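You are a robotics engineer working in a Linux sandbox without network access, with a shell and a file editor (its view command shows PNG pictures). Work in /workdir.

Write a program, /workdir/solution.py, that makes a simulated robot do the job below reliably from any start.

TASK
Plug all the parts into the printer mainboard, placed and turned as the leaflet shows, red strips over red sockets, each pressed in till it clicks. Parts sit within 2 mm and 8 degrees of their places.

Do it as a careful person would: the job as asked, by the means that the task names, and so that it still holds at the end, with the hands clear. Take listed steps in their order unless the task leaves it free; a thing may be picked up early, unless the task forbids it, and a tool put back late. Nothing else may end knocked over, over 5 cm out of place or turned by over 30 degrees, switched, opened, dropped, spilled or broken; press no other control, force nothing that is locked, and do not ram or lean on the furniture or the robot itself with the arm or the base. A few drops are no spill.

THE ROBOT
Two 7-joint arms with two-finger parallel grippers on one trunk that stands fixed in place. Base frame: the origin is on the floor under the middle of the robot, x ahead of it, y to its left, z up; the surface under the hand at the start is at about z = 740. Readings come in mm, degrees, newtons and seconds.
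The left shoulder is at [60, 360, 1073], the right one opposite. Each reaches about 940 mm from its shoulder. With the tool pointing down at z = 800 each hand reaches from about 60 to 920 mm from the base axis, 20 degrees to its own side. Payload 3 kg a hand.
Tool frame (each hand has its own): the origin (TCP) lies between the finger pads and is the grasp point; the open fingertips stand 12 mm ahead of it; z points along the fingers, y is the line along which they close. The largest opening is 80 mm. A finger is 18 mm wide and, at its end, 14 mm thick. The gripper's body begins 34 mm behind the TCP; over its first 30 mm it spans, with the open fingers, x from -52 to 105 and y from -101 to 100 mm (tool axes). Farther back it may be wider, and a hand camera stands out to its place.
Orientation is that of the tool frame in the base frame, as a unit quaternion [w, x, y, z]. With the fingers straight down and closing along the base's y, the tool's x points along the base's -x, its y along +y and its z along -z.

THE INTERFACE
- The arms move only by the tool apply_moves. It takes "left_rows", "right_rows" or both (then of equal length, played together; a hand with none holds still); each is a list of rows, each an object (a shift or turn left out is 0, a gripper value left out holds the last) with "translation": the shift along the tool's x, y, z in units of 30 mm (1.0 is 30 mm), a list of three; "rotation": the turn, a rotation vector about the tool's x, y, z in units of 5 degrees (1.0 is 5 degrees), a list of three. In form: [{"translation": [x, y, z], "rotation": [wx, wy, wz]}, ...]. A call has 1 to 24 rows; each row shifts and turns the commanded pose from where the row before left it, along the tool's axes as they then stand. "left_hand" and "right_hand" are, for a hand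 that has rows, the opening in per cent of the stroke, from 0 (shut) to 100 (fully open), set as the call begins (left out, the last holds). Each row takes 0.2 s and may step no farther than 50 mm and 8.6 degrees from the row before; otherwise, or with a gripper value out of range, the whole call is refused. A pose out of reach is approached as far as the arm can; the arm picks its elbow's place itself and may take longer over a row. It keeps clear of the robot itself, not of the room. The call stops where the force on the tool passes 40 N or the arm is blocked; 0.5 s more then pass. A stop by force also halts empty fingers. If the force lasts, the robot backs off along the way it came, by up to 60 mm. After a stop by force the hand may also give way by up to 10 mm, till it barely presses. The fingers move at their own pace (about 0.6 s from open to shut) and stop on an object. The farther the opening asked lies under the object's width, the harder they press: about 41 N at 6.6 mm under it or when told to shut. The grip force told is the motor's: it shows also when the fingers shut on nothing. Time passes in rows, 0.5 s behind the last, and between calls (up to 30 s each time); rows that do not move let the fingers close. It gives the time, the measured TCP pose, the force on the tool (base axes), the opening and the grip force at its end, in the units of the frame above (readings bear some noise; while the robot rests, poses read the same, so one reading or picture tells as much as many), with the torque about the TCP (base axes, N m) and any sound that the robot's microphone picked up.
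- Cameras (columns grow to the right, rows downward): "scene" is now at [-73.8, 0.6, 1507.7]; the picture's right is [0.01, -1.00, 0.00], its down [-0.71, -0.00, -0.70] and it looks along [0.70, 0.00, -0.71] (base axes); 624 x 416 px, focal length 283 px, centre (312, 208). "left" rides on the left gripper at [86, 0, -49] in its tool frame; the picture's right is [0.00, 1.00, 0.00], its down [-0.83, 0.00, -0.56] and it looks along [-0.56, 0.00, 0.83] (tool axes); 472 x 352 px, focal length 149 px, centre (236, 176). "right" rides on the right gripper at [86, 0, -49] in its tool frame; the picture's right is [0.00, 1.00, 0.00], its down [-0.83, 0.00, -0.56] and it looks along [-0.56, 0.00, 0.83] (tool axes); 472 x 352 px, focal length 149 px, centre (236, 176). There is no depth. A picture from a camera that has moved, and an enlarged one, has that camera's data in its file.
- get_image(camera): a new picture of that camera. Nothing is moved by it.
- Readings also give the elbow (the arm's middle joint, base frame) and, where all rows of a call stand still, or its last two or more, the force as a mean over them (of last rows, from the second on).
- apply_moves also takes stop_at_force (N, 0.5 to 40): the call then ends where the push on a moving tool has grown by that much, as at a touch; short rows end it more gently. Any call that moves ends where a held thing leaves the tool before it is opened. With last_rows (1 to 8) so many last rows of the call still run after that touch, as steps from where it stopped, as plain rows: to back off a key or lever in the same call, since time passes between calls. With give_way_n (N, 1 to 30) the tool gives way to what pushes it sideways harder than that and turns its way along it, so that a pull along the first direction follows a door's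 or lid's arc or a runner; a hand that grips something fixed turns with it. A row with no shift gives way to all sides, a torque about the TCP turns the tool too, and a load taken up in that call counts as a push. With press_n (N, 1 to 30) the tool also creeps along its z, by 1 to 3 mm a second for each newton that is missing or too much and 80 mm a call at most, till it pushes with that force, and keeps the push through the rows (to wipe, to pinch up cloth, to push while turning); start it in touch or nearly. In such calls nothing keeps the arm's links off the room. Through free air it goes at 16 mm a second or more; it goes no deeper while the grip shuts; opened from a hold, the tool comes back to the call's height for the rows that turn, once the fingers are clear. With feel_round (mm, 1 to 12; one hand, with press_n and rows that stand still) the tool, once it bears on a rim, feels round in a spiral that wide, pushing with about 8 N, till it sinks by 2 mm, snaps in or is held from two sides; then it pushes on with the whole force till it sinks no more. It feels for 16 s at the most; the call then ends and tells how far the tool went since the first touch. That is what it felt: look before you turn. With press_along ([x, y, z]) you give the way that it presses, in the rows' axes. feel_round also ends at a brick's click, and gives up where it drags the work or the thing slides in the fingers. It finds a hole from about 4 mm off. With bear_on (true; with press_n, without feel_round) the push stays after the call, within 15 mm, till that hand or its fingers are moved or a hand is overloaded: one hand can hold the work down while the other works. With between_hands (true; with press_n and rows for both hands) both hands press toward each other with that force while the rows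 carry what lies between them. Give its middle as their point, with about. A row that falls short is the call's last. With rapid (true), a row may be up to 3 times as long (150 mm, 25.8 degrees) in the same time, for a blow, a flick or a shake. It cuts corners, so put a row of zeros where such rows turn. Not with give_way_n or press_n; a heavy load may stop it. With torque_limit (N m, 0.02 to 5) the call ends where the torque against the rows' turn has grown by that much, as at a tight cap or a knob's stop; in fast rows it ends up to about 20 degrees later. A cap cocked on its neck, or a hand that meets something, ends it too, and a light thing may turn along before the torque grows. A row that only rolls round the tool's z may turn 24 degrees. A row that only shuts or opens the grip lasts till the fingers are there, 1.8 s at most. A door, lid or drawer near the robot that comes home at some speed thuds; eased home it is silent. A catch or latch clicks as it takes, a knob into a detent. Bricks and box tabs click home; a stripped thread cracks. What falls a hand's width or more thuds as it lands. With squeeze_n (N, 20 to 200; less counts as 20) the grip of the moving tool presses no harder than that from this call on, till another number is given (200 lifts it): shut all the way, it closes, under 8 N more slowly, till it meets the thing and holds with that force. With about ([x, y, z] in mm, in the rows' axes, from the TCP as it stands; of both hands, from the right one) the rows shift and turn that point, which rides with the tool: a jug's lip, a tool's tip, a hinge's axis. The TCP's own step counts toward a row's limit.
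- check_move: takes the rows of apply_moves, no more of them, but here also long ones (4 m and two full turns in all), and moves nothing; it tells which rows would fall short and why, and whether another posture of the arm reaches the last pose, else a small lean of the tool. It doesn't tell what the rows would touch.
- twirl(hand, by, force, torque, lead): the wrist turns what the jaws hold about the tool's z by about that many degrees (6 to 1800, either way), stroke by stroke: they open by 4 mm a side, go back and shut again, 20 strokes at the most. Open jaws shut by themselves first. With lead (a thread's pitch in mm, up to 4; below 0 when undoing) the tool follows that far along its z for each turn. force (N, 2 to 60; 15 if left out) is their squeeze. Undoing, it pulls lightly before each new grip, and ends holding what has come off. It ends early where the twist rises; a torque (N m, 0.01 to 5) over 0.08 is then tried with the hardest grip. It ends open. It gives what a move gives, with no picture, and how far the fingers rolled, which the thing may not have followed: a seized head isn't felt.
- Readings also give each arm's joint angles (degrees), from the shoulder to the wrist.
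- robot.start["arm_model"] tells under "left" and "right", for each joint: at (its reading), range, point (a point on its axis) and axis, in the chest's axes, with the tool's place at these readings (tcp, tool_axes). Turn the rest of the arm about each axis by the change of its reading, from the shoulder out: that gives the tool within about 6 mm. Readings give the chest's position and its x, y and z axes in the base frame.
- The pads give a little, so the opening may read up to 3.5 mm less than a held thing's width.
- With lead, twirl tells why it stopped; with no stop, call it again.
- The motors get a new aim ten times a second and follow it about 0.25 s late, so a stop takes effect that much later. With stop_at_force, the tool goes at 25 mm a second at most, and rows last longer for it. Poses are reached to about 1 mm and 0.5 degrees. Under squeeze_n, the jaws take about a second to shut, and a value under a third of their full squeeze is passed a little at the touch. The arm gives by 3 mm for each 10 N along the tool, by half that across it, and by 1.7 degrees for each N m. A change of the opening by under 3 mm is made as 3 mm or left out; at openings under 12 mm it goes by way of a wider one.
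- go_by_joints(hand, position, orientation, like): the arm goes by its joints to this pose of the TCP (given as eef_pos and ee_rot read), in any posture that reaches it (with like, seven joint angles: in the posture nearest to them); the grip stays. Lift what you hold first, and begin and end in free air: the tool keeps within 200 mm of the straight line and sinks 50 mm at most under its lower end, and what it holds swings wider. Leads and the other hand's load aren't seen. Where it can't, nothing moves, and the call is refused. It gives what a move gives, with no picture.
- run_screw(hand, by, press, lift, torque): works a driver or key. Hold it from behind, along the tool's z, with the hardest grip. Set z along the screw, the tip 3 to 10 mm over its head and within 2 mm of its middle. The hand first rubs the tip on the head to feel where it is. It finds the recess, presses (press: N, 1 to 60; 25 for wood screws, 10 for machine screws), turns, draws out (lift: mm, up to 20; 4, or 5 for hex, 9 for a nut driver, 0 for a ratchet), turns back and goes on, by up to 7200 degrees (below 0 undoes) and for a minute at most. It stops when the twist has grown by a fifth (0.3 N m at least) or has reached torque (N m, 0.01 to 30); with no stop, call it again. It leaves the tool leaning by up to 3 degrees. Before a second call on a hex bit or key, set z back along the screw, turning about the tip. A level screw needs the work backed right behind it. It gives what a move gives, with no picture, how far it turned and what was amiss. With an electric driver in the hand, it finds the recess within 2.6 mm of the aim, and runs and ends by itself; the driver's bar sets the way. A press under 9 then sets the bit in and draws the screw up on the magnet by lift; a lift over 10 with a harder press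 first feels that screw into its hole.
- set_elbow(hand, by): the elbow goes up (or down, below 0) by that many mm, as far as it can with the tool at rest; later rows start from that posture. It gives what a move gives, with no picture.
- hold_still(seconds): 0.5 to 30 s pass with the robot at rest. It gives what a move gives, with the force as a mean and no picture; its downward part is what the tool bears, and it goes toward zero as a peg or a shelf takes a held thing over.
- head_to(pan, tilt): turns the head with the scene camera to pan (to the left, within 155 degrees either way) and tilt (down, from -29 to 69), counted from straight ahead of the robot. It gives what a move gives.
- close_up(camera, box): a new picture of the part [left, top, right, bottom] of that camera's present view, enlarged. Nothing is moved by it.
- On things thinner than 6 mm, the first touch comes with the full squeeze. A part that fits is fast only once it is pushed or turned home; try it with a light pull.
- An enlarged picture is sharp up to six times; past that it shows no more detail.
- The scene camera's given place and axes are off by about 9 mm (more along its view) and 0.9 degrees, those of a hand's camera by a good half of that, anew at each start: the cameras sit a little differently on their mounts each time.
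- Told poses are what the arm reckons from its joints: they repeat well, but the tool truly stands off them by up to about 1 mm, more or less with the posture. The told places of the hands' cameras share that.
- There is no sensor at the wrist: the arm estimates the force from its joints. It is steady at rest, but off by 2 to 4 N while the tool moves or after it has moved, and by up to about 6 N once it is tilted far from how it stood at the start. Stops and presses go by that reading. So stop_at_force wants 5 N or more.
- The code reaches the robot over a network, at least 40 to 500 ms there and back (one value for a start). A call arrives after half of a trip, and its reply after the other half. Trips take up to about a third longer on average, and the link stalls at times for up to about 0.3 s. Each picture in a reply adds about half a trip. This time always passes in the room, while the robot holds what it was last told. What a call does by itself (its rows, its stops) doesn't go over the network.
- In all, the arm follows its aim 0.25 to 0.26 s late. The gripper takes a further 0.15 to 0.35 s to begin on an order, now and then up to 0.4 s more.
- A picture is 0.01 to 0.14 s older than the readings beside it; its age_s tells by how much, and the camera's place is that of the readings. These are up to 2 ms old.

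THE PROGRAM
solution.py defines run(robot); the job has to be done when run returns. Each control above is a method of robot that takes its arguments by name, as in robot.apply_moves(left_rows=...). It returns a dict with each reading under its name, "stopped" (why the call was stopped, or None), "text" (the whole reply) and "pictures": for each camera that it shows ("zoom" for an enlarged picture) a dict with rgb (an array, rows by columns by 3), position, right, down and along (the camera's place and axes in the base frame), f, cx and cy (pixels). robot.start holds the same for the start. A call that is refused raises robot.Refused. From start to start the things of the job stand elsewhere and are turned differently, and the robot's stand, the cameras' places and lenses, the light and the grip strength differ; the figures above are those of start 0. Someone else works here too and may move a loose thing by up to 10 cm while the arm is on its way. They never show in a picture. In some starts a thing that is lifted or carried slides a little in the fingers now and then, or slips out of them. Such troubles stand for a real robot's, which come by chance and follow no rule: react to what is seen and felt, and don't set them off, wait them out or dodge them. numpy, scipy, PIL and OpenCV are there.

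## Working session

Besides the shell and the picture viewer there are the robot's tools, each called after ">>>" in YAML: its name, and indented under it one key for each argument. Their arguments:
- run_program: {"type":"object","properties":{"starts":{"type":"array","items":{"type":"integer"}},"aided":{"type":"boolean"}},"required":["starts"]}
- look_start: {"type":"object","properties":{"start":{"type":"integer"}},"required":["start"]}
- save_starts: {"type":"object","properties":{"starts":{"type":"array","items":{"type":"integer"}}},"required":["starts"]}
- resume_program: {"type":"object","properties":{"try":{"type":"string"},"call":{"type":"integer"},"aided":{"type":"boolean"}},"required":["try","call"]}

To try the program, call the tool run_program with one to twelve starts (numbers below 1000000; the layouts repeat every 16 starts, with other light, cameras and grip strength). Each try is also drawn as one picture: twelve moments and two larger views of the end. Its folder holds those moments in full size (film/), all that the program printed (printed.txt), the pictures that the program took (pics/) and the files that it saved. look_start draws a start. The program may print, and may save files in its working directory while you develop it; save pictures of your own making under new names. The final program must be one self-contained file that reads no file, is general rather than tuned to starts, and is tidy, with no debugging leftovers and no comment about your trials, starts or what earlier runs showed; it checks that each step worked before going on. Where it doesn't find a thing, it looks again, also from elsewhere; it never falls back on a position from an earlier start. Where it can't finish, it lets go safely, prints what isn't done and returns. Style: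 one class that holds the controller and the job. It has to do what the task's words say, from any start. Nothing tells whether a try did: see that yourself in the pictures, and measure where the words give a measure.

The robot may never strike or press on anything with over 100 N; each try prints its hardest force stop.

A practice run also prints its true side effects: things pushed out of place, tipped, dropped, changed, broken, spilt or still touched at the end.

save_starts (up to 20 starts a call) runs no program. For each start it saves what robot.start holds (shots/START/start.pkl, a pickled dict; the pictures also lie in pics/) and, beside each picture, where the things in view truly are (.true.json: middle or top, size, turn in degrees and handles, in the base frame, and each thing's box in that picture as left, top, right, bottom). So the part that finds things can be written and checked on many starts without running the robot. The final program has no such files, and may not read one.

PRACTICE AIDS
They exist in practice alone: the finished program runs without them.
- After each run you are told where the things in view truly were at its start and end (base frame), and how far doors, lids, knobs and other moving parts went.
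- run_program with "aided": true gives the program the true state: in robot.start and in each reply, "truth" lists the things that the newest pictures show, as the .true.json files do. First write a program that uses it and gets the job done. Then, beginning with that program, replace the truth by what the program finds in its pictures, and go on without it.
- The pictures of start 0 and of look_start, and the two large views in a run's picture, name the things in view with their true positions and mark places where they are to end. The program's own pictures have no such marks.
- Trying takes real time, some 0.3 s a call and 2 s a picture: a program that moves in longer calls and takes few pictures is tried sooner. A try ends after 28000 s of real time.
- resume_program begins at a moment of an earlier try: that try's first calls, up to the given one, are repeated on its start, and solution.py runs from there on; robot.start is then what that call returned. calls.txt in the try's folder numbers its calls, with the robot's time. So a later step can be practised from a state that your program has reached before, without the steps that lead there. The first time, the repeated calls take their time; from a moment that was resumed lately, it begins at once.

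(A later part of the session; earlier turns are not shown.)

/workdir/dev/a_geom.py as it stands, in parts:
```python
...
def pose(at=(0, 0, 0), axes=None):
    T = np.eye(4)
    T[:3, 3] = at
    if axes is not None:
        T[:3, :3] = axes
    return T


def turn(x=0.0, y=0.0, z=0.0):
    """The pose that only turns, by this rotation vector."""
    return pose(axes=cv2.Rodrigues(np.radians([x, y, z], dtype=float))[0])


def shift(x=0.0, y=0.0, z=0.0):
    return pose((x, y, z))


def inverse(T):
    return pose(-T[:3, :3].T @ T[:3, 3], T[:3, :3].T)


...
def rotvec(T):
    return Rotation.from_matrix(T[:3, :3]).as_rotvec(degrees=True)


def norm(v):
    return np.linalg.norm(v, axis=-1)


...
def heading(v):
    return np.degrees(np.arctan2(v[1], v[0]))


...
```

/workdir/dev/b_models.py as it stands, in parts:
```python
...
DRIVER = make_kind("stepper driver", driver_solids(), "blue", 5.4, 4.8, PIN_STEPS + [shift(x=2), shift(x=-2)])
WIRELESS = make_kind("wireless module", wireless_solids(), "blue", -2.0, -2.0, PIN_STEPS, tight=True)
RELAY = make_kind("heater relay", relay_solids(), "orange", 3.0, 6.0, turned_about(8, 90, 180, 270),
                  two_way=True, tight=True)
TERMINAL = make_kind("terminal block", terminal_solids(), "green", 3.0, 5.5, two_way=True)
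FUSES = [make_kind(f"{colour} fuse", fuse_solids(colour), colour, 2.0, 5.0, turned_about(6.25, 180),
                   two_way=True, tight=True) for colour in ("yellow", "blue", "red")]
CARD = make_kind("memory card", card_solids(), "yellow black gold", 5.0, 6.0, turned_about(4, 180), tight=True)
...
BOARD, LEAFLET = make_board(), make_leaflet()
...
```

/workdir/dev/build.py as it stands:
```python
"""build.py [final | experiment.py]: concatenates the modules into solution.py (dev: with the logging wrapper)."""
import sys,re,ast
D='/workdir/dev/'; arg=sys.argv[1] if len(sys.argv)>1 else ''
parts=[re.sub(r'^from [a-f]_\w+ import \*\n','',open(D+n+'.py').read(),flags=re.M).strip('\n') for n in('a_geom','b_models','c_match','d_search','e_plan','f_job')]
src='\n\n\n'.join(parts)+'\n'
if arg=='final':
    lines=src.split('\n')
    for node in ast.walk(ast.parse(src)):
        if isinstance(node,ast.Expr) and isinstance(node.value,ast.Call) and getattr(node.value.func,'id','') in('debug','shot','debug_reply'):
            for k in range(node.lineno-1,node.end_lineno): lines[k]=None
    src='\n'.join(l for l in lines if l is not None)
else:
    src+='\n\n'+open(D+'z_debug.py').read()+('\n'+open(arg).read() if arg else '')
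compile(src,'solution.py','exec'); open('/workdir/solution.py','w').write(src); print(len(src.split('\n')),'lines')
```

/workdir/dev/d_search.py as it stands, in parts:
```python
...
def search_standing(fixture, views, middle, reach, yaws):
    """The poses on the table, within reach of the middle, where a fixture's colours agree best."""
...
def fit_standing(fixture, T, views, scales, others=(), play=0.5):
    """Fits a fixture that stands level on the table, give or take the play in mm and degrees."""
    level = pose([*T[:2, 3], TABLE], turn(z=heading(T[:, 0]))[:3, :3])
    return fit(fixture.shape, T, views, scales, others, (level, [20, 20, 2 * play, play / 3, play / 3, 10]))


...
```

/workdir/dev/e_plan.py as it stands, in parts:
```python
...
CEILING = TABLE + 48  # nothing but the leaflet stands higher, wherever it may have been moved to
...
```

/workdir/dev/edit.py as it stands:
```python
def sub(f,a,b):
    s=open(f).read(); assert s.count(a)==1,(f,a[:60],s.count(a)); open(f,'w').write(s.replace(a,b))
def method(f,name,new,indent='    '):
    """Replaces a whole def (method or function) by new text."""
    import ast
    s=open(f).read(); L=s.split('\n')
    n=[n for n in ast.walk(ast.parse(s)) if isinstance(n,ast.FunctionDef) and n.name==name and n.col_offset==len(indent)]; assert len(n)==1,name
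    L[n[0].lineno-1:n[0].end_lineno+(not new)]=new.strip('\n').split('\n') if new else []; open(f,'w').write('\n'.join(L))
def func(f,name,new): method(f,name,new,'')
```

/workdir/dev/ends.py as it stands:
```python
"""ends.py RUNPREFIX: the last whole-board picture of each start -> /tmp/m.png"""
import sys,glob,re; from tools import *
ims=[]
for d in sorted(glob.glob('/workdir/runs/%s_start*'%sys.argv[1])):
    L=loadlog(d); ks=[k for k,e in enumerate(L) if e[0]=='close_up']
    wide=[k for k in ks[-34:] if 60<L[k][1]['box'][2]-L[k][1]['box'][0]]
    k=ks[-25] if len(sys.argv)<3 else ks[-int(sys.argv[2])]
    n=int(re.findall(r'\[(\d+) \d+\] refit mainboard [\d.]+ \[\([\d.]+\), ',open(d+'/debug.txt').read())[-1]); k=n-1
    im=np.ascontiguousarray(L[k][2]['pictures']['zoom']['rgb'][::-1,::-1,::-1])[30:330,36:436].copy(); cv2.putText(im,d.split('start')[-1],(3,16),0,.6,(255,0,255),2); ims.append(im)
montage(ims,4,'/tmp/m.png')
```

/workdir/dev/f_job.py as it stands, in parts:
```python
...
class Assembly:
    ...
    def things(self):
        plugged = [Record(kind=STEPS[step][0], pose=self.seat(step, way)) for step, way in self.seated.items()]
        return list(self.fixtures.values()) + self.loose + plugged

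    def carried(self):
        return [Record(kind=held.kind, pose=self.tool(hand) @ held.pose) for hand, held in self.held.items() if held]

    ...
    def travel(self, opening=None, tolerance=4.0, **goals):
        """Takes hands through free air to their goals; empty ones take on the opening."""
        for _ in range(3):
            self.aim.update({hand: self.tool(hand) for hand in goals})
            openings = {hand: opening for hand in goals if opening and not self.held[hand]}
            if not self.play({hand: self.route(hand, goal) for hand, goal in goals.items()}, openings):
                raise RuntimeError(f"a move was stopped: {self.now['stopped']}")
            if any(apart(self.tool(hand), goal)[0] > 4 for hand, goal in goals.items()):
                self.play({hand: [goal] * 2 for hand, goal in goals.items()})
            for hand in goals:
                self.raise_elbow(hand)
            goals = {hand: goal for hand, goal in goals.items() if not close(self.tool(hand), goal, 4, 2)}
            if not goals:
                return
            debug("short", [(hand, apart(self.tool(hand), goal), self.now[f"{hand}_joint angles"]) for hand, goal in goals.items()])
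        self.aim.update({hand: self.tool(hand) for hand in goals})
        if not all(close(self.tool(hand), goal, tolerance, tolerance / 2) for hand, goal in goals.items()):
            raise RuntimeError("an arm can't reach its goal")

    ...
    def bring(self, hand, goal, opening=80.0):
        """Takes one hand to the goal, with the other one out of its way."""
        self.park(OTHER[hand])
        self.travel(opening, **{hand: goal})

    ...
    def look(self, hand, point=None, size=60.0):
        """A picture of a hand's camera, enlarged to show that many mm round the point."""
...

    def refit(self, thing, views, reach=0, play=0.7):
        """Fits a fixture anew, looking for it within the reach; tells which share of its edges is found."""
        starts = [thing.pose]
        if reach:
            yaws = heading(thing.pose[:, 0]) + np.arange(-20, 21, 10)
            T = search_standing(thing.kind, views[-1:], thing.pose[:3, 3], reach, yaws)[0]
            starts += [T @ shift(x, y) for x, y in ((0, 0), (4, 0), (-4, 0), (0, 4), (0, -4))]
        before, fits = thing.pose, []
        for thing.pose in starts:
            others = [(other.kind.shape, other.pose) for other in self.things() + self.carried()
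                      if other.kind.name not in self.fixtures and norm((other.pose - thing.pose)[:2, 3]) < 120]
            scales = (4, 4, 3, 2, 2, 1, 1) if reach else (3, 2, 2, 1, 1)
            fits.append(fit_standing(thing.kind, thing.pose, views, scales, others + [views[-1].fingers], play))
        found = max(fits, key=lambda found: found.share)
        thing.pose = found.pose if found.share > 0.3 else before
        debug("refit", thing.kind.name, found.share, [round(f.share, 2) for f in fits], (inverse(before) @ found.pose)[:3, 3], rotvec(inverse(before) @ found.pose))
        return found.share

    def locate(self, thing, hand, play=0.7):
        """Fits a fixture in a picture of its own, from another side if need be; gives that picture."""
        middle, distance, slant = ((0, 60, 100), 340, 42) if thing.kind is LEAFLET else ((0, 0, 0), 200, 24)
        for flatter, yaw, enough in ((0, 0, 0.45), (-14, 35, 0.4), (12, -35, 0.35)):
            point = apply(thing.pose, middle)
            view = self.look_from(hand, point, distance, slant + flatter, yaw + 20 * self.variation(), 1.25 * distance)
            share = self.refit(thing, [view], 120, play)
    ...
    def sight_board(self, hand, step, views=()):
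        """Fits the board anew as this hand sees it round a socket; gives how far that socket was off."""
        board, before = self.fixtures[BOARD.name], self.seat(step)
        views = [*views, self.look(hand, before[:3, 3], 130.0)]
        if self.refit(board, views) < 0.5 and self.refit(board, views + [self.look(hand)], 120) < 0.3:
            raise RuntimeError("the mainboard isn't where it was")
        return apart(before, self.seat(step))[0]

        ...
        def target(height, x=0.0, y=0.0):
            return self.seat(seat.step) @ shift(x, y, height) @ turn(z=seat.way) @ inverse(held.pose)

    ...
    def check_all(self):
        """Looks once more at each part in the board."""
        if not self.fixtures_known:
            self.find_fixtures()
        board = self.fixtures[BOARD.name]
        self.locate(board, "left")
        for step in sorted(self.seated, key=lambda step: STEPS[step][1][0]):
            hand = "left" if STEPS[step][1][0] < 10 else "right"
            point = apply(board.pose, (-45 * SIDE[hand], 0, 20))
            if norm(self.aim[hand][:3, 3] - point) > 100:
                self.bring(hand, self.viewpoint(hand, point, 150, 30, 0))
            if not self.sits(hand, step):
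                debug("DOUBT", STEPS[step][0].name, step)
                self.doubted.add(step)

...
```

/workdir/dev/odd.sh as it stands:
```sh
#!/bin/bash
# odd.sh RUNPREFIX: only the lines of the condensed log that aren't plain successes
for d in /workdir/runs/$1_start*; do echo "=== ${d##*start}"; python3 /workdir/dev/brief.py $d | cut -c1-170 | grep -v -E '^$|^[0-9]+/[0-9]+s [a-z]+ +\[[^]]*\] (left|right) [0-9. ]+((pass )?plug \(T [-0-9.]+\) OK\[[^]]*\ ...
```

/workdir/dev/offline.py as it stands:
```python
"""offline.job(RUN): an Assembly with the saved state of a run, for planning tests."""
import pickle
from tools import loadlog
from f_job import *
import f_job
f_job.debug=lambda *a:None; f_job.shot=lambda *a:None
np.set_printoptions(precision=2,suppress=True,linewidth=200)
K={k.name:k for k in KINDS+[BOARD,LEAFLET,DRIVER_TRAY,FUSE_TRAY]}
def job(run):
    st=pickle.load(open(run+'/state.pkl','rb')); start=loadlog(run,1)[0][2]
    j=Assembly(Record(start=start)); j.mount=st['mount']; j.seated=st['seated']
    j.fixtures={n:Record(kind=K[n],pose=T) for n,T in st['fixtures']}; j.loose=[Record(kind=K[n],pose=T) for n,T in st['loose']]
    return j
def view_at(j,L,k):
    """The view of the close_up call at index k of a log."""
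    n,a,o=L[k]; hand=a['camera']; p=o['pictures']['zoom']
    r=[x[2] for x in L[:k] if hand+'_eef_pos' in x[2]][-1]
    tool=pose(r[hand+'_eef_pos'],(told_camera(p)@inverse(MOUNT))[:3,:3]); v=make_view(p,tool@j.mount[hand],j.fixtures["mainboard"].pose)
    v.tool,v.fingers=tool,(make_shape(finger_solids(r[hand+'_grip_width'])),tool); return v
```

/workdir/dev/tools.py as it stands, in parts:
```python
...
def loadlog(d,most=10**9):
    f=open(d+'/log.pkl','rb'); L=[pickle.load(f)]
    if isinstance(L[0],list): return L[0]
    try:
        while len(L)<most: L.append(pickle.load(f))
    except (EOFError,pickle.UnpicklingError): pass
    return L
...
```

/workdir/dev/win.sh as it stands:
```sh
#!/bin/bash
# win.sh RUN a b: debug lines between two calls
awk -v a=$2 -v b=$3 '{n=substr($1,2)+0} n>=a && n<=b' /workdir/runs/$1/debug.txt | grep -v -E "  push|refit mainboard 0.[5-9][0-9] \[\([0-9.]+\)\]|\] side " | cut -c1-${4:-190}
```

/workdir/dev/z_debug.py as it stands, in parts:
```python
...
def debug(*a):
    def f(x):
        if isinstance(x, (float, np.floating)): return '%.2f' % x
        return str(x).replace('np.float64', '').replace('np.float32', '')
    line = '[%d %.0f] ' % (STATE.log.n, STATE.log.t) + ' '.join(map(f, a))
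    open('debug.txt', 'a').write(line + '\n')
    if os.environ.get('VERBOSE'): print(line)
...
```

```bash
cd /workdir && cat dev/b_models.py
```

```text
from a_geom import *
# ---------------------------------------------------------------- the things of the job
# A part's origin is where it rests on its socket, with the pins toward -z. In the board,
# all axes agree: x runs to the right of the leaflet's view from above, y to its top.

TABLE = 740.0


def pin_rows(pitch, top):
    solids = []
    for colour, x in (("red", -pitch / 2), ("black", pitch / 2)):
        solids += [(colour, box(2.2, 20.3, (0, 2.5)) + [x, 0, 0]), (colour, box(2.7, 20.3, (top, 4.4)) + [x, 0, 0])]
        solids += [("gold", box(0.66, 0.66, (-6, 0)) + [x, 2.54 * k - 8.89, 0]) for k in range(8)]
    return solids


def driver_solids():
    fins = [("blue", box(1.0, 14.0, (6.6, 16.5)) + [1.98 * k, 0, 0]) for k in range(-2, 3)]
    return pin_rows(12.7, 4.1) + fins + [("grey", box(15.3, 20.4, (2.5, 4.1))), ("blue", box(8.92, 14.0, (4.1, 6.6)))]


def wireless_solids():
    shield = box(15.3, 18.3, (4.0, 7.15), 0.4) + [0, -4.1, 0]
    return pin_rows(22.86, 4.0) + [("blue", box(26.0, 34.0, (2.5, 4.0))), ("grey", shield)]


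def relay_solids():
    pins = [("metal", box(0.67, 2.6, (-5.8, 0)) + [x, y, 0]) for x in (-5, 5) for y in (-5.6, 5.6)]
    return [("orange", box(15.5, 20.05, (0, 15.9), 0.68))] + pins


def terminal_solids():
    solids = [("green", box(20.42, 13.12, (0, 16.15), 0.8)), ("green", box(18.0, 7.03, (-7.9, 0.6), 0.58))]
    ring = [(1.68 * np.cos(a), y, 10.1 + 1.68 * np.sin(a)) for a in np.radians(range(22, 360, 45)) for y in (-7.3, 7.3)]
    for x in (-7.6, -2.53, 2.53, 7.6):
        solids += [("metal mark", np.array(ring) + [x, 0, 0]), ("black mark", box(3.2, 4.8, (16.15, 16.25)) + [x, 0, 0])]
    return solids


def fuse_solids(colour):
    blades = [("metal", box(5.2, 0.55, (-6.45, 0)) + [x, 0, 0]) for x in (-4.7, 4.7)]
    return [(colour, box(18.7, 4.55, (0, 11.0), 0.58)), (colour, box(19.3, 5.5, (10.5, 12.5), 0.46))] + blades


def card_solids():
    outline = [(-12, 20), (12, 20), (12, -8), (8, -12), (-12, -12)]
    contacts = [("gold mark", box(1.8, (1.07, 1.12), (-11.1, -5.8)) + [2.29 * k - 9.6, 0, 0]) for k in range(8)]
    return [("black", np.array([(x, y, z) for x, z in outline for y in (-1.07, 1.07)])),
            ("yellow mark", box(20.2, (-1.12, -1.07), (0.5, 18.1)))] + contacts


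def resting_poses(solids):
    """The poses in which a thing lies stably on the level z = 0."""
    volumes = [ConvexHull(corners).volume for _, corners in solids]
    centre = np.average([corners.mean(0) for _, corners in solids], 0, volumes)
    corners = np.vstack([corners for _, corners in solids])
    rests = []
    for plane in np.unique(ConvexHull(corners).equations.round(4) + 0.0, axis=0):
        T = pose((0, 0, -plane[3]), Rotation.align_vectors([[0, 0, -1]], [plane[:3]])[0].as_matrix())
        feet = apply(T, corners) - apply(T, centre) * [1, 1, 0]
        if ConvexHull(feet[feet[:, 2] < 0.05, :2]).equations[:, 2].max() < -1.5:
            rests.append(T)
    return rests


def make_kind(name, solids, colours, tips, split, twins=(), two_way=False, tight=False):
    """A kind of part, which is spotted by one of its colours.

    The plugging hand's fingertips come down to the height tips; a hand that passes it on holds it below the
    height split. Moved by one of its twins, it looks much the same. A tight one meets its socket's springs at
    the mouth, any other only near its seat.
    """
    shape, solids = make_shape(solids), [solid for solid in solids if "mark" not in solid[0]]
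    low, high = shape.corners.min(0), shape.corners.max(0)
    return Record(name=name, shape=shape, whole=shape, colours=colours.split(), tips=tips, split=split, tight=tight,
                  ways=(0, 180) if two_way else (0,), twins=list(twins) + [turn(z=180)] * (not two_way),
                  rests=resting_poses(solids), middle=(low + high) / 2, pins=-low[2], top=high[2],
                  cloud=point_cloud(solids, 0.8))


def turned_about(height, *angles):
    return [shift(z=height) @ turn(y=angle) @ shift(z=-height) for angle in angles]


PIN_STEPS = [shift(y=2.54), shift(y=-2.54)]
DRIVER = make_kind("stepper driver", driver_solids(), "blue", 5.4, 4.8, PIN_STEPS + [shift(x=2), shift(x=-2)])
WIRELESS = make_kind("wireless module", wireless_solids(), "blue", -2.0, -2.0, PIN_STEPS, tight=True)
RELAY = make_kind("heater relay", relay_solids(), "orange", 3.0, 6.0, turned_about(8, 90, 180, 270),
                  two_way=True, tight=True)
TERMINAL = make_kind("terminal block", terminal_solids(), "green", 3.0, 5.5, two_way=True)
FUSES = [make_kind(f"{colour} fuse", fuse_solids(colour), colour, 2.0, 5.0, turned_about(6.25, 180),
                   two_way=True, tight=True) for colour in ("yellow", "blue", "red")]
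CARD = make_kind("memory card", card_solids(), "yellow black gold", 5.0, 6.0, turned_about(4, 180), tight=True)
KINDS = [DRIVER, WIRELESS, RELAY, TERMINAL, *FUSES, CARD]

# The leaflet's steps in their order: which kind of part goes where on the board.
STEPS = [(DRIVER, (x, 34, 20.2)) for x in (-42, -13, 16, 45, 74)]
STEPS += [(WIRELESS, (68, -26, 20.2)), (RELAY, (-2, -6, 19.8)), (TERMINAL, (-75, 34, 21.8)), (TERMINAL, (-75, -2, 21.8))]
STEPS += [(fuse, (x, -40, 20.9)) for fuse, x in zip(FUSES, (-75, -41, -7))] + [(CARD, (30, -44, 24.0))]


def sockets(kind, at, floor, wall, colours):
    """The sockets for a kind of part, each a block with a dark slot in its top."""
    rows, slot = {DRIVER.name: ((-6.35, 6.35), (2.8, 20.5)), WIRELESS.name: ((-11.43, 11.43), (2.8, 20.5)),
                  RELAY.name: ((-5, 5), (2.85, 15.9)), TERMINAL.name: ((0,), (19.85, 8.8)),
                  CARD.name: ((0,), (25.8, 3.9))}.get(kind.name, ((0,), (16.4, 2.85)))
    solids = []
    for x, colour in zip(rows, colours):
        place = [at[0] + x, at[1], 0]
        solids += [(colour, box(slot[0] + 2 * wall, slot[1] + 2 * wall, (floor, at[2])) + place),
                   (f"black slot in {colour}", box(*slot, (at[2], at[2] + 0.01)) + place)]
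    return solids


def walls(length, width, height):
    return [("grey wall", corners + offset) for side in (-1, 1) for corners, offset in (
        (box(3.8, width, (0, height)), [side * (length - 3.8) / 2, 0, 0]),
        (box(length - 7.6, 3.8, (0, height)), [0, side * (width - 3.8) / 2, 0]))]


def make_fixture(name, solids, plain, holders=(), spacing=1.5):
    """A thing that stands on the table; its plain solids have no edges that are worth fitting."""
    *half, floor = plain[0][1].max(0) if holders else (0, 0, 0)
    return Record(name=name, shape=make_shape(solids), whole=make_shape(solids + plain, 0.1), holders=holders,
                  half=np.array(half), floor=floor,
                  cloud=point_cloud([s for s in solids + plain if "slot" not in s[0]], spacing))


def make_board():
    solids = walls(195.7, 125.7, 13.7) + [("black", box(13.9, 13.9, (12, 13.4)) + [30, -8, 0])]
    solids += [("black", box(6.45, 9.05, (12, 13.9)) + [x, -8, 0]) for x in (-49, -38, -27)]
    for kind, at in STEPS:
        colours = {RELAY.name: ["grey white"] * 2, TERMINAL.name: ["green"], CARD.name: ["grey metal"]}
        if any(kind is fuse for fuse in FUSES):
            solids += sockets(kind, at, 12, 2.0, ["black holder"])
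        else:
            solids += sockets(kind, at, 12, 1.22, colours.get(kind.name, ["red", "black"]))
        if kind is DRIVER:
            solids.append(("grey white", box(12.1, 5.1, (12, 17.4)) + [at[0], 52.5, 0]))
    return make_fixture("mainboard", solids, [("board", box(188.1, 118.1, (0, 12)))], STEPS)


def make_tray(name, holders):
    solids = walls(200, 160, 8.7)
    for kind, at in holders:
        solids += sockets(kind, at, 4, 2.6, ["grey holder"] * 2)
    return make_fixture(name, solids, [("grey floor", box(192.4, 152.4, (0, 4)))], holders)


def make_leaflet():
    def sheet(outline, front, back):
        return apply(shift(z=5) @ turn(x=-30), [(u, y, v) for u, v in outline for y in (front, back)])

    paper = [("grey", sheet(itertools.product((-210, 210), (0, 298)), 0, 8))]
    dark = [[(72, 11), (72, 80), (179, 80), (179, 11)], [(-88, 33), (-70, 87), (37, 65), (18, 11)],
            [(-197, 204), (-183, 242), (-105, 226), (-116, 187)]]
    pale = [[(-200, 28), (-200, 74), (-103, 65), (-118, 10)], [(-70, 100), (-52, 161), (200, 161), (200, 96)],
            [(-100, 195), (-83, 244), (200, 238), (200, 182)]]
    stand = [("grey", box(420, (0, 193), (0, 3)))]
    leaflet = make_fixture("leaflet", paper + [("dark", sheet(outline, -0.1, 0)) for outline in dark],
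                           [("pale", sheet(outline, -0.1, 0)) for outline in pale], spacing=6.0)
    leaflet.cloud = point_cloud(stand + [("", sheet(itertools.product((-212, 212), (0, 301)), -2, 10))], 6.0)
    return leaflet


BOARD, LEAFLET = make_board(), make_leaflet()
DRIVER_TRAY = make_tray("driver tray", [(WIRELESS if (x, y) == (62, -38) else DRIVER, (x, y, 12.4))
                                        for x in (-62, 0, 62) for y in (-38, 38)])
FUSE_TRAY = make_tray("fuse tray", [(TERMINAL, (-62, 45, 14.4)), (TERMINAL, (0, 45, 14.4)), (RELAY, (62, 45, 12.4)),
                                    (FUSES[0], (-62, -40, 13)), (FUSES[1], (-31, 2, 13)), (FUSES[2], (0, -40, 13)),
                                    (CARD, (62, -40, 16))])


def finger_solids(opening):
    """The two fingers as the cameras see them, in the tool's frame."""
    outlines = [("black", [(0, -5.6), (0, 9.75), (9.37, 9.75), (9.37, -5.6)]),
                ("grey", [(9.37, -5.6), (9.37, 9.75), (14.2, 9.75), (14.4, -5.6)]),
                ("grey", [(8.1, -5.6), (14.4, -5.6), (26.9, -22), (18.6, -22)])]
    return [(colour, np.array([(x, side * (y + opening / 2), z) for x in (-8.9, 8.9) for y, z in outline]))
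            for colour, outline in outlines for side in (-1, 1)]
```

```bash
cd /workdir/dev && PYTHONPATH=. python3 - <<'E'
from edit import *
f='f_job.py'
method(f,'refit','''    def refit(self, thing, views, reach=0, play=0.7):
        """Fits a fixture anew, looking for it within the reach; tells which share of its edges is found."""
        def best_fit(starts):
            fits = []
            for thing.pose in starts:
                others = [(other.kind.shape, other.pose) for other in self.things() + self.carried()
                          if other.kind.name not in self.fixtures and norm((other.pose - thing.pose)[:2, 3]) < 120]
                scales = (4, 4, 3, 2, 2, 1, 1) if reach else (3, 2, 2, 1, 1)
                fits.append(fit_standing(thing.kind, thing.pose, views, scales, others + [views[-1].fingers], play))
            debug("refit", thing.kind.name, max(f.share for f in fits), [round(f.share, 2) for f in fits])
            return max(fits, key=lambda found: found.share)

        before, starts = thing.pose, [thing.pose]
        if reach:
            yaws = heading(before[:, 0]) + np.arange(-20, 21, 10)
            T, *more = search_standing(thing.kind, views[-1:], before[:3, 3], reach, yaws)
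            starts += more + [T @ shift(x, y) for x, y in ((0, 0), (4, 0), (-4, 0), (0, 4), (0, -4))]
        found = best_fit(starts)
        if reach and thing.kind is BOARD:
            found = best_fit([found.pose @ shift(x=DRIVER_PITCH * k) for k in range(-2, 3)])
        thing.pose = found.pose if found.share > 0.3 else before
        debug("moved", thing.kind.name, (inverse(before) @ found.pose)[:3, 3], rotvec(inverse(before) @ found.pose)) if reach else None
        return found.share
''')
sub(f,'''        debug("moved", thing.kind.name, (inverse(before) @ found.pose)[:3, 3], rotvec(inverse(before) @ found.pose)) if reach else None
''','''        debug("moved", thing.kind.name, (inverse(before) @ found.pose)[:3, 3], rotvec(inverse(before) @ found.pose))
''')
sub(f,'''self.refit(board, views + [self.look(hand)], 120) < 0.3:''','''self.refit(board, views + [self.look(hand)], 120) < 0.4:''')
sub(f,'''        for _ in range(3):
            self.bring(hand, target(CEILING''','''        if not self.fixtures_known:
            self.locate(self.fixtures[BOARD.name], hand)
        for _ in range(3):
            self.bring(hand, target(CEILING''')
sub('b_models.py','''STEPS = [(DRIVER, (x, 34, 20.2)) for x in (-42, -13, 16, 45, 74)]''','''DRIVER_PITCH = 29
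STEPS = [(DRIVER, (-42 + DRIVER_PITCH * k, 34, 20.2)) for k in range(5)]''')
sub('b_models.py','''# The leaflet's steps in their order: which kind of part goes where on the board.
DRIVER_PITCH = 29
''','''DRIVER_PITCH = 29
# The leaflet's steps in their order: which kind of part goes where on the board.
''')
sub('b_models.py','''KINDS = [DRIVER, WIRELESS, RELAY, TERMINAL, *FUSES, CARD]

DRIVER_PITCH = 29
''','''KINDS = [DRIVER, WIRELESS, RELAY, TERMINAL, *FUSES, CARD]
DRIVER_PITCH = 29

''')
E
sed -i 's/grep -v -E "  push|/grep -v -E "  push|\\] moved |/' win.sh
cat > /tmp/b.py <<'E'
import sys,time; sys.path.insert(0,'/workdir/dev')
from tools import *
import offline,f_job
from f_job import *
f_job.debug=lambda *a:print(*[str(x).replace('np.float64','') for x in a])
R='/workdir/runs/020_start91'
L=loadlog(R,130); j=offline.job(R); j.seated={}
b=j.fixtures['mainboard']; print('true',b.pose[:3,3])
for ks in ((110,111,112),(114,115,116),(120,121,122)):
    b.pose=pose((696,77,740),turn(z=-87)[:3,:3]) if ks[0]==110 else b.pose@shift(x=29)
    views=[offline.view_at(j,L,k) for k in ks]; t=time.time()
    print(j.refit(b,views,120),b.pose[:3,3],time.time()-t)
E
python3 /tmp/b.py 2>&1 | cut -c1-200 | head -50
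```

```text
true [638.61  87.04 739.79]
refit mainboard 0.3736761464782736 [(0.1), (0.11), (0.1), (0.24), (0.37), (0.24), (0.19), (0.16)]
refit mainboard 0.6586751173847728 [(0.47), (0.66), (0.37), (0.29), (0.25)]
moved mainboard [-13.77 -56.11   0.16] [0.02 0.11 0.06]
0.6586751173847728 [639.25  87.82 740.16] 3.684805393218994
refit mainboard 0.20251961126916598 [(0.2), (0.11), (0.13), (0.11), (0.14), (0.16), (0.14), (0.12)]
refit mainboard 0.4731272063461456 [(0.24), (0.47), (0.2), (0.14), (0.2)]
moved mainboard [-29.08  -0.22  -0.24] [-0.04 -0.1  -0.01]
0.4731272063461456 [639.02  87.88 739.92] 4.291753768920898
refit mainboard 0.41807408144984604 [(0.42), (0.31), (0.31), (0.42), (0.42), (0.24), (0.29), (0.24)]
refit mainboard 0.6101402196999087 [(0.31), (0.61), (0.42), (0.36), (0.31)]
moved mainboard [-28.78  -0.05  -0.03] [ 0.04 -0.   -0.01]
0.6101402196999087 [638.98  87.66 739.89] 3.671539306640625
```

```bash
cd /workdir && python3 dev/build.py && sed -i "s/refit mainboard \[\\\\d.\]+ \\\\\[\\\\(\[\\\\d.\]+\\\\), /refit mainboard [\\\\d.]+ \\\\[\\\\([\\\\d.]+\\\\), /" dev/ends.py
```

```text
2025 lines
```

>>> run_program:
  starts: [95,96,97,98,99,100,101,102]

```text
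start 95: the program ran to its end; ended at 1576 s after 1163 calls; force stops 0; side effects: none; picture: runs/021_start95/film.png
truly, at the start (base frame, mm): printer mainboard middle [571.0, 33.0, 752.0], turned -90.0 degrees; stepper driver middle [763.0, -202.0, 747.0], turned -120.0 degrees; stepper driver middle [663.0, -190.0, 757.0], turned 90.0 degrees; stepper driver middle [706.0, -339.0, 747.0], turned 27.0 degrees; stepper driver middle [362.0, -28.0, 747.0], turned -113.0 degrees; stepper driver middle [587.0, -190.0, 757.0], turned -90.0 degrees; wireless module middle [507.0, -296.0, 747.0], turned 8.0 degrees; heater relay middle [539.0, 264.0, 752.0], turned -81.0 degrees; memory card middle [557.0, 199.0, 760.0], turned -94.0 degrees; terminal block middle [831.0, 339.0, 746.0], turned 87.0 degrees; terminal block middle [687.0, 440.0, 746.0], turned -106.0 degrees; blade fuse middle [683.0, 131.0, 742.0], turned 58.0 degrees; blade fuse middle [543.0, 169.0, 751.0], turned -171.0 degrees; driver tray middle [625.0, -190.0, 746.0], turned -90.0 degrees; fuse tray middle [601.0, 258.0, 748.0], turned -94.0 degrees; leaflet middle [823.0, 58.0, 873.0], turned -90.0 degrees
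truly, at the end (base frame, mm): printer mainboard middle [570.0, 33.0, 752.0], turned -90.0 degrees; stepper driver middle [605.0, -41.0, 766.0], turned -89.0 degrees; stepper driver middle [604.0, 46.0, 766.0], turned -90.0 degrees; stepper driver middle [605.0, 17.0, 766.0], turned -90.0 degrees; stepper driver middle [605.0, -12.0, 766.0], turned -90.0 degrees; stepper driver middle [604.0, 75.0, 766.0], turned -90.0 degrees; wireless module middle [545.0, -35.0, 761.0], turned -89.0 degrees; heater relay middle [565.0, 35.0, 765.0], turned 90.0 degrees; memory card middle [527.0, 3.0, 768.0], turned -90.0 degrees; terminal block middle [568.0, 108.0, 766.0], turned -90.0 degrees; terminal block middle [604.0, 108.0, 766.0], turned -90.0 degrees; blade fuse middle [530.0, 108.0, 764.0], turned -89.0 degrees; blade fuse middle [530.0, 40.0, 764.0], turned 91.0 degrees; fuse tray middle [597.0, 257.0, 748.0], turned -94.0 degrees; driver tray middle [624.0, -190.0, 746.0], turned -90.0 degrees
All parts are plugged in.

start 96: the program ran to its end; ended at 1365 s after 984 calls; force stops 0; side effects: none; picture: runs/021_start96/film.png
truly, at the start (base frame, mm): printer mainboard middle [682.0, 38.0, 752.0], turned -89.0 degrees; stepper driver middle [775.0, -149.0, 747.0], turned 168.0 degrees; stepper driver middle [713.0, -190.0, 757.0], turned 90.0 degrees; stepper driver middle [795.0, -100.0, 747.0], turned 29.0 degrees; stepper driver middle [546.0, -113.0, 747.0], turned 28.0 degrees; stepper driver middle [637.0, -190.0, 757.0], turned -90.0 degrees; wireless module middle [677.0, -254.0, 751.0], turned 99.0 degrees; heater relay middle [723.0, 154.0, 748.0], turned -102.0 degrees; memory card middle [620.0, 211.0, 760.0],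 turned -92.0 degrees; terminal block middle [606.0, 323.0, 750.0], turned 151.0 degrees; terminal block middle [571.0, 199.0, 750.0], turned -107.0 degrees; blade fuse middle [578.0, -32.0, 742.0], turned -20.0 degrees; blade fuse middle [666.0, 302.0, 756.0], turned -93.0 degrees; blade fuse middle [650.0, 212.0, 746.0], turned 152.0 degrees; fuse tray middle [662.0, 272.0, 748.0], turned -92.0 degrees; driver tray middle [675.0, -190.0, 746.0], turned -90.0 degrees
truly, at the end (base frame, mm): printer mainboard middle [683.0, 38.0, 752.0], turned -90.0 degrees; stepper driver middle [718.0, -35.0, 766.0], turned -90.0 degrees; stepper driver middle [717.0, 23.0, 766.0], turned -90.0 degrees; stepper driver middle [717.0, 81.0, 766.0], turned -90.0 degrees; stepper driver middle [717.0, -6.0, 766.0], turned -90.0 degrees; stepper driver middle [717.0, 52.0, 766.0], turned -90.0 degrees; wireless module middle [658.0, -30.0, 761.0], turned -89.0 degrees; heater relay middle [677.0, 40.0, 765.0], turned -89.0 degrees; memory card middle [639.0, 8.0, 768.0], turned -90.0 degrees; terminal block middle [680.0, 113.0, 766.0], turned 90.0 degrees; terminal block middle [716.0, 114.0, 766.0], turned -90.0 degrees; blade fuse middle [642.0, 113.0, 764.0], turned 91.0 degrees; fuse tray middle [662.0, 272.0, 748.0], turned -92.0 degrees; driver tray middle [675.0, -190.0, 746.0], turned -90.0 degrees
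All parts are plugged in.

start 97: the program ran to its end; ended at 1655 s after 1211 calls; force stops 0; side effects: none; picture: runs/021_start97/film.png
truly, at the start (base frame, mm): printer mainboard middle [600.0, 50.0, 752.0], turned -90.0 degrees; stepper driver middle [721.0, 103.0, 747.0], turned 90.0 degrees; stepper driver middle [663.0, -190.0, 757.0], turned 90.0 degrees; stepper driver middle [486.0, -58.0, 747.0], turned 129.0 degrees; stepper driver middle [712.0, -38.0, 747.0], turned 125.0 degrees; stepper driver middle [587.0, -190.0, 757.0], turned -90.0 degrees; wireless module middle [652.0, -365.0, 747.0], turned 40.0 degrees; heater relay middle [759.0, 357.0, 748.0], turned -156.0 degrees; memory card middle [585.0, 228.0, 760.0], turned -90.0 degrees; terminal block middle [735.0, 172.0, 746.0], turned -101.0 degrees; terminal block middle [721.0, 439.0, 746.0], turned -87.0 degrees; blade fuse middle [487.0, 158.0, 742.0], turned 174.0 degrees; blade fuse middle [627.0, 321.0, 756.0], turned -90.0 degrees; blade fuse middle [466.0, 477.0, 742.0], turned 3.0 degrees; driver tray middle [625.0, -190.0, 746.0], turned -90.0 degrees; fuse tray middle [625.0, 290.0, 748.0], turned -90.0 degrees
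truly, at the end (base frame, mm): printer mainboard middle [599.0, 51.0, 752.0], turned -91.0 degrees; stepper driver middle [632.0, -23.0, 766.0], turned -91.0 degrees; stepper driver middle [633.0, 64.0, 766.0], turned -90.0 degrees; stepper driver middle [633.0, 6.0, 766.0], turned -91.0 degrees; stepper driver middle [633.0, 35.0, 766.0], turned -91.0 degrees; stepper driver middle [634.0, 93.0, 766.0], turned -91.0 degrees; wireless module middle [573.0, -17.0, 761.0], turned -90.0 degrees; heater relay middle [593.0, 53.0, 765.0], turned 89.0 degrees; memory card middle [555.0, 22.0, 769.0], turned -90.0 degrees; terminal block middle [598.0, 126.0, 766.0], turned -91.0 degrees; terminal block middle [634.0, 126.0, 766.0], turned -91.0 degrees; blade fuse middle [560.0, 126.0, 764.0], turned 88.0 degrees; blade fuse middle [560.0, 92.0, 764.0], turned -91.0 degrees; blade fuse middle [559.0, 59.0, 764.0], turned -90.0 degrees; fuse tray middle [625.0, 290.0, 748.0], turned -90.0 degrees; driver tray middle [625.0, -190.0, 746.0], turned -90.0 degrees
All parts are plugged in.

start 98: the program ran to its end; ended at 3333 s after 2941 calls; force stops 0; side effects: none; picture: runs/021_start98/film.png
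truly, at the start (base frame, mm): printer mainboard middle [578.0, 4.0, 752.0], turned -97.0 degrees; stepper driver middle [813.0, -305.0, 747.0], turned -142.0 degrees; stepper driver middle [663.0, -240.0, 757.0], turned 90.0 degrees; stepper driver middle [386.0, -245.0, 747.0], turned 175.0 degrees; stepper driver middle [461.0, -219.0, 747.0], turned 71.0 degrees; stepper driver middle [587.0, -240.0, 757.0], turned -90.0 degrees; wireless module middle [728.0, -119.0, 747.0], turned 15.0 degrees; heater relay middle [574.0, 229.0, 753.0], turned 16.0 degrees; memory card middle [608.0, 180.0, 760.0], turned -83.0 degrees; terminal block middle [880.0, 227.0, 746.0], turned -57.0 degrees; terminal block middle [707.0, 225.0, 752.0], turned -124.0 degrees; blade fuse middle [723.0, 109.0, 742.0], turned 39.0 degrees; blade fuse middle [638.0, 277.0, 756.0], turned -83.0 degrees; fuse tray middle [640.0, 246.0, 748.0], turned -83.0 degrees; driver tray middle [625.0, -240.0, 746.0], turned -90.0 degrees; leaflet middle [870.0, -16.0, 873.0], turned -92.0 degrees
truly, at the end (base frame, mm): printer mainboard middle [578.0, 2.0, 752.0], turned -97.0 degrees; stepper driver middle [394.0, -50.0, 747.0], turned -180.0 degrees; stepper driver middle [613.0, 11.0, 766.0], turned -97.0 degrees; stepper driver middle [610.0, -18.0, 766.0], turned -97.0 degrees; stepper driver middle [617.0, 40.0, 766.0], turned -97.0 degrees; wireless module middle [728.0, -119.0, 747.0], turned 15.0 degrees; heater relay middle [574.0, 229.0, 753.0], turned 16.0 degrees; memory card middle [608.0, 180.0, 760.0], turned -83.0 degrees; terminal block middle [880.0, 227.0, 746.0], turned -57.0 degrees; terminal block middle [707.0, 225.0, 752.0], turned -124.0 degrees; blade fuse middle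 [723.0, 109.0, 742.0], turned 39.0 degrees; blade fuse middle [638.0, 277.0, 756.0], turned -83.0 degrees; fuse tray middle [640.0, 246.0, 748.0], turned -83.0 degrees; driver tray middle [626.0, -240.0, 746.0], turned -90.0 degrees
The hands aren't clear.
Not plugged in: stepper driver, wireless module, heater relay, terminal block, terminal block, yellow fuse, blue fuse, red fuse, memory card.

start 99: the program ran to its end; ended at 1470 s after 973 calls; force stops 0; side effects: none; picture: runs/021_start99/film.png
truly, at the start (base frame, mm): printer mainboard middle [614.0, 61.0, 752.0], turned -88.0 degrees; stepper driver middle [718.0, -49.0, 747.0], turned 25.0 degrees; stepper driver middle [663.0, -190.0, 757.0], turned 90.0 degrees; stepper driver middle [805.0, -173.0, 747.0], turned 116.0 degrees; stepper driver middle [480.0, -145.0, 747.0], turned -45.0 degrees; stepper driver middle [587.0, -190.0, 757.0], turned -90.0 degrees; wireless module middle [751.0, -285.0, 747.0], turned -5.0 degrees; heater relay middle [724.0, 397.0, 748.0], turned 173.0 degrees; memory card middle [576.0, 219.0, 760.0], turned -92.0 degrees; terminal block middle [471.0, 242.0, 746.0], turned 115.0 degrees; terminal block middle [429.0, 298.0, 746.0], turned -154.0 degrees; blade fuse middle [456.0, -73.0, 742.0], turned 122.0 degrees; blade fuse middle [621.0, 311.0, 756.0], turned -92.0 degrees; blade fuse middle [817.0, 311.0, 742.0], turned -91.0 degrees; fuse tray middle [618.0, 280.0, 748.0], turned -92.0 degrees; driver tray middle [625.0, -190.0, 746.0], turned -90.0 degrees
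truly, at the end (base frame, mm): printer mainboard middle [613.0, 62.0, 752.0], turned -88.0 degrees; stepper driver middle [649.0, 18.0, 766.0], turned -88.0 degrees; stepper driver middle [647.0, 76.0, 766.0], turned -88.0 degrees; stepper driver middle [650.0, -11.0, 766.0], turned -88.0 degrees; stepper driver middle [648.0, 47.0, 766.0], turned -88.0 degrees; wireless module middle [590.0, -7.0, 761.0], turned -88.0 degrees; heater relay middle [608.0, 63.0, 765.0], turned 91.0 degrees; memory card middle [570.0, 30.0, 768.0], turned -89.0 degrees; terminal block middle [645.0, 138.0, 766.0], turned 91.0 degrees; terminal block middle [609.0, 136.0, 766.0], turned 91.0 degrees; blade fuse middle [571.0, 135.0, 764.0], turned 91.0 degrees; blade fuse middle [572.0, 101.0, 764.0], turned -89.0 degrees; blade fuse middle [573.0, 68.0, 764.0], turned -88.0 degrees; fuse tray middle [618.0, 280.0, 748.0], turned -92.0 degrees; driver tray middle [626.0, -190.0, 746.0], turned -90.0 degrees
All parts are plugged in.

start 100: the program ran to its end; ended at 3016 s after 2022 calls; force stops 0; side effects: none; picture: runs/021_start100/film.png
truly, at the start (base frame, mm): printer mainboard middle [629.0, 40.0, 752.0], turned -100.0 degrees; stepper driver middle [665.0, -106.0, 752.0], turned -113.0 degrees; stepper driver middle [713.0, -190.0, 757.0], turned 90.0 degrees; stepper driver middle [844.0, -265.0, 747.0], turned -128.0 degrees; stepper driver middle [677.0, -336.0, 747.0], turned -105.0 degrees; stepper driver middle [637.0, -190.0, 757.0], turned -90.0 degrees; wireless module middle [579.0, -280.0, 747.0], turned -175.0 degrees; heater relay middle [778.0, 43.0, 748.0], turned -58.0 degrees; memory card middle [635.0, 228.0, 760.0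], turned -90.0 degrees; terminal block middle [504.0, 270.0, 746.0], turned -66.0 degrees; terminal block middle [860.0, 312.0, 746.0], turned 77.0 degrees; blade fuse middle [755.0, 131.0, 742.0], turned 33.0 degrees; blade fuse middle [677.0, 321.0, 756.0], turned -90.0 degrees; blade fuse middle [489.0, 175.0, 742.0], turned 148.0 degrees; driver tray middle [675.0, -190.0, 746.0], turned -90.0 degrees; fuse tray middle [675.0, 290.0, 748.0], turned -90.0 degrees
truly, at the end (base frame, mm): printer mainboard middle [628.0, 41.0, 752.0], turned -100.0 degrees; stepper driver middle [654.0, -9.0, 766.0], turned -100.0 degrees; stepper driver middle [664.0, 48.0, 766.0], turned -100.0 degrees; stepper driver middle [649.0, -38.0, 766.0], turned -99.0 degrees; stepper driver middle [659.0, 19.0, 766.0], turned -100.0 degrees; stepper driver middle [669.0, 77.0, 766.0], turned -100.0 degrees; wireless module middle [591.0, -22.0, 761.0], turned -99.0 degrees; heater relay middle [623.0, 44.0, 765.0], turned -99.0 degrees; memory card middle [580.0, 19.0, 769.0], turned -99.0 degrees; terminal block middle [674.0, 109.0, 766.0], turned 80.0 degrees; terminal block middle [639.0, 115.0, 766.0], turned -100.0 degrees; blade fuse middle [601.0, 122.0, 764.0], turned -100.0 degrees; blade fuse middle [590.0, 55.0, 764.0], turned 81.0 degrees; fuse tray middle [676.0, 290.0, 748.0], turned -90.0 degrees; driver tray middle [675.0, -190.0, 746.0], turned -90.0 degrees
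All parts are plugged in.

start 101: the program ran to its end; ended at 4410 s after 2784 calls; force stops 0; side effects: none; picture: runs/021_start101/film.png
truly, at the start (base frame, mm): printer mainboard middle [716.0, 16.0, 752.0], turned -99.0 degrees; stepper driver middle [834.0, 3.0, 747.0], turned 111.0 degrees; stepper driver middle [813.0, -240.0, 757.0], turned 90.0 degrees; stepper driver middle [787.0, -374.0, 747.0], turned -65.0 degrees; stepper driver middle [725.0, -122.0, 747.0], turned 70.0 degrees; stepper driver middle [737.0, -240.0, 757.0], turned -90.0 degrees; wireless module middle [803.0, -280.0, 751.0], turned -4.0 degrees; heater relay middle [863.0, 229.0, 752.0], turned -2.0 degrees; memory card middle [735.0, 178.0, 760.0], turned -90.0 degrees; terminal block middle [644.0, 156.0, 746.0], turned 89.0 degrees; terminal block middle [908.0, 367.0, 746.0], turned -95.0 degrees; blade fuse middle [773.0, 181.0, 746.0], turned -94.0 degrees; driver tray middle [775.0, -240.0, 746.0], turned -90.0 degrees; fuse tray middle [775.0, 240.0, 748.0], turned -90.0 degrees
truly, at the end (base frame, mm): printer mainboard middle [718.0, 17.0, 752.0], turned -99.0 degrees; stepper driver middle [740.0, -61.0, 766.0], turned -99.0 degrees; stepper driver middle [749.0, -4.0, 766.0], turned -99.0 degrees; stepper driver middle [758.0, 53.0, 766.0], turned -99.0 degrees; stepper driver middle [753.0, 25.0, 766.0], turned -99.0 degrees; stepper driver middle [744.0, -33.0, 766.0], turned -99.0 degrees; wireless module middle [682.0, -46.0, 761.0], turned -98.0 degrees; heater relay middle [712.0, 20.0, 765.0], turned 81.0 degrees; memory card middle [670.0, -6.0, 769.0], turned -99.0 degrees; terminal block middle [763.0, 86.0, 766.0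], turned -99.0 degrees; terminal block middle [727.0, 91.0, 766.0], turned 81.0 degrees; fuse tray middle [775.0, 243.0, 748.0], turned -90.0 degrees; driver tray middle [776.0, -240.0, 746.0], turned -90.0 degrees
Not plugged in: red fuse.

start 102: the program ran to its end; ended at 1510 s after 969 calls; force stops 0; side effects: none; picture: runs/021_start102/film.png
truly, at the start (base frame, mm): printer mainboard middle [632.0, 38.0, 752.0], turned -89.0 degrees; stepper driver middle [811.0, -313.0, 747.0], turned -88.0 degrees; stepper driver middle [713.0, -190.0, 757.0], turned 90.0 degrees; stepper driver middle [484.0, -197.0, 747.0], turned 173.0 degrees; stepper driver middle [683.0, -268.0, 751.0], turned 23.0 degrees; stepper driver middle [637.0, -190.0, 757.0], turned -90.0 degrees; wireless module middle [432.0, 35.0, 747.0], turned -176.0 degrees; heater relay middle [661.0, 164.0, 748.0], turned -5.0 degrees; memory card middle [635.0, 228.0, 760.0], turned -90.0 degrees; terminal block middle [913.0, 316.0, 746.0], turned -119.0 degrees; terminal block middle [734.0, 477.0, 746.0], turned -13.0 degrees; blade fuse middle [484.0, 233.0, 742.0], turned -91.0 degrees; blade fuse middle [677.0, 321.0, 756.0], turned -90.0 degrees; blade fuse middle [466.0, 161.0, 742.0], turned 77.0 degrees; driver tray middle [675.0, -190.0, 746.0], turned -90.0 degrees; fuse tray middle [675.0, 290.0, 748.0], turned -90.0 degrees
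truly, at the end (base frame, mm): printer mainboard middle [632.0, 38.0, 752.0], turned -89.0 degrees; stepper driver middle [667.0, 23.0, 766.0], turned -89.0 degrees; stepper driver middle [666.0, 52.0, 766.0], turned -89.0 degrees; stepper driver middle [667.0, -6.0, 766.0], turned -89.0 degrees; stepper driver middle [667.0, -35.0, 766.0], turned -89.0 degrees; stepper driver middle [666.0, 81.0, 766.0], turned -89.0 degrees; wireless module middle [608.0, -30.0, 761.0], turned -89.0 degrees; heater relay middle [627.0, 40.0, 765.0], turned 91.0 degrees; memory card middle [589.0, 8.0, 769.0], turned -89.0 degrees; terminal block middle [630.0, 113.0, 766.0], turned 91.0 degrees; terminal block middle [665.0, 114.0, 766.0], turned -89.0 degrees; blade fuse middle [592.0, 113.0, 764.0], turned -89.0 degrees; blade fuse middle [592.0, 79.0, 764.0], turned -89.0 degrees; blade fuse middle [592.0, 45.0, 764.0], turned -88.0 degrees; fuse tray middle [675.0, 290.0, 748.0], turned -90.0 degrees; driver tray middle [675.0, -190.0, 746.0], turned -90.0 degrees
All parts are plugged in.
```

```bash
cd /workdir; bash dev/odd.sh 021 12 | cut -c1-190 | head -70
```

```text
=== 100
341/458s stepp [ 844 -265 747] right 6.55 2 pass 
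 357 !! advance Run a move was stopped: stopped in row 18 (right hand): the held thing left the to 
 407 !! advance Run no stepper driver is found that can be taken 
 451 !! advance Run no stepper driver is found that can be taken 
 499 !! advance Run no stepper driver is found that can be taken 
 542 !! advance Run no stepper driver is found that can be taken 
 586 !! advance Run no stepper driver is found that can be taken 
 629 !! advance Run no stepper driver is found that can be taken 
 679 !! advance Run no stepper driver is found that can be taken 
 723 !! advance Run no stepper driver is found that can be taken 
 766 !! advance Run no stepper driver is found that can be taken 
 809 !! advance Run no stepper driver is found that can be taken 
=== 101
 453 !! advance Run a move was stopped: stopped in row 8 (right hand): the held thing left the too 
702/996s termi [643 156 746] right 10.46 pass plug 
 746 !! advance Run the terminal block met something over its socket 
1042/1488s blue [776 270 755] left 16.00 1 plug (T -0.02) OK[] sweep sweep 
 1129 !! advance Run no red fuse is found that can be taken 
 1180 !! advance Run no red fuse is found that can be taken 
 1232 !! advance Run no red fuse is found that can be taken 
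 1283 !! advance Run no red fuse is found that can be taken 
 1334 !! advance Run no red fuse is found that can be taken 
 1387 !! advance Run no red fuse is found that can be taken 
 1438 !! advance Run no red fuse is found that can be taken 
 1490 !! advance Run no red fuse is found that can be taken 
=== 102
=== 95
 353 !! advance Run a move was stopped: stopped in row 7 (right hand): the held thing left the too 
847/1127s red [543 168 750] left 7.28 26 pass 
 864 !! advance Run a move was stopped: stopped in row 13 (left hand): the held thing left the too 
1018/1385s memor [231 100 750] right 10.15 
 1021 !! advance Run the memory card isn't where it was 
=== 96
=== 97
477/655s wirel [400 -49 746] right 12.24 
 479 !! advance Run the wireless module isn't where it was 
610/857s heate [395 52 747] left 11.19 2 pass 
 624 !! advance Run a move was stopped: stopped in row 8 (left hand): the held thing left the tool 
843/1198s termi [397 51 746] left 11.50 2 pass 
 858 !! advance Run a move was stopped: stopped in row 13 (left hand): the held thing left the too 
=== 98
 408 !! advance Run an arm can't reach its goal 
 420 !! advance Run an arm can't reach its goal 
 431 !! advance Run an arm can't reach its goal 
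 440 !! advance Run an arm can't reach its goal 
 449 !! advance Run an arm can't reach its goal 
 458 !! advance Run an arm can't reach its goal 
 467 !! advance Run an arm can't reach its goal 
 476 !! advance Run an arm can't reach its goal 
 485 !! advance Run an arm can't reach its goal 
 494 !! advance Run an arm can't reach its goal 
 503 !! advance Run an arm can't reach its goal 
 512 !! advance Run an arm can't reach its goal 
=== 99
262/396s stepp [719 -49 747] right 11.40 
 265 !! advance Run the stepper driver isn't where it was 
729/1098s blue [620 310 755 ] left 16.00 1 plug (T 0.06) OK[] sweep 
```

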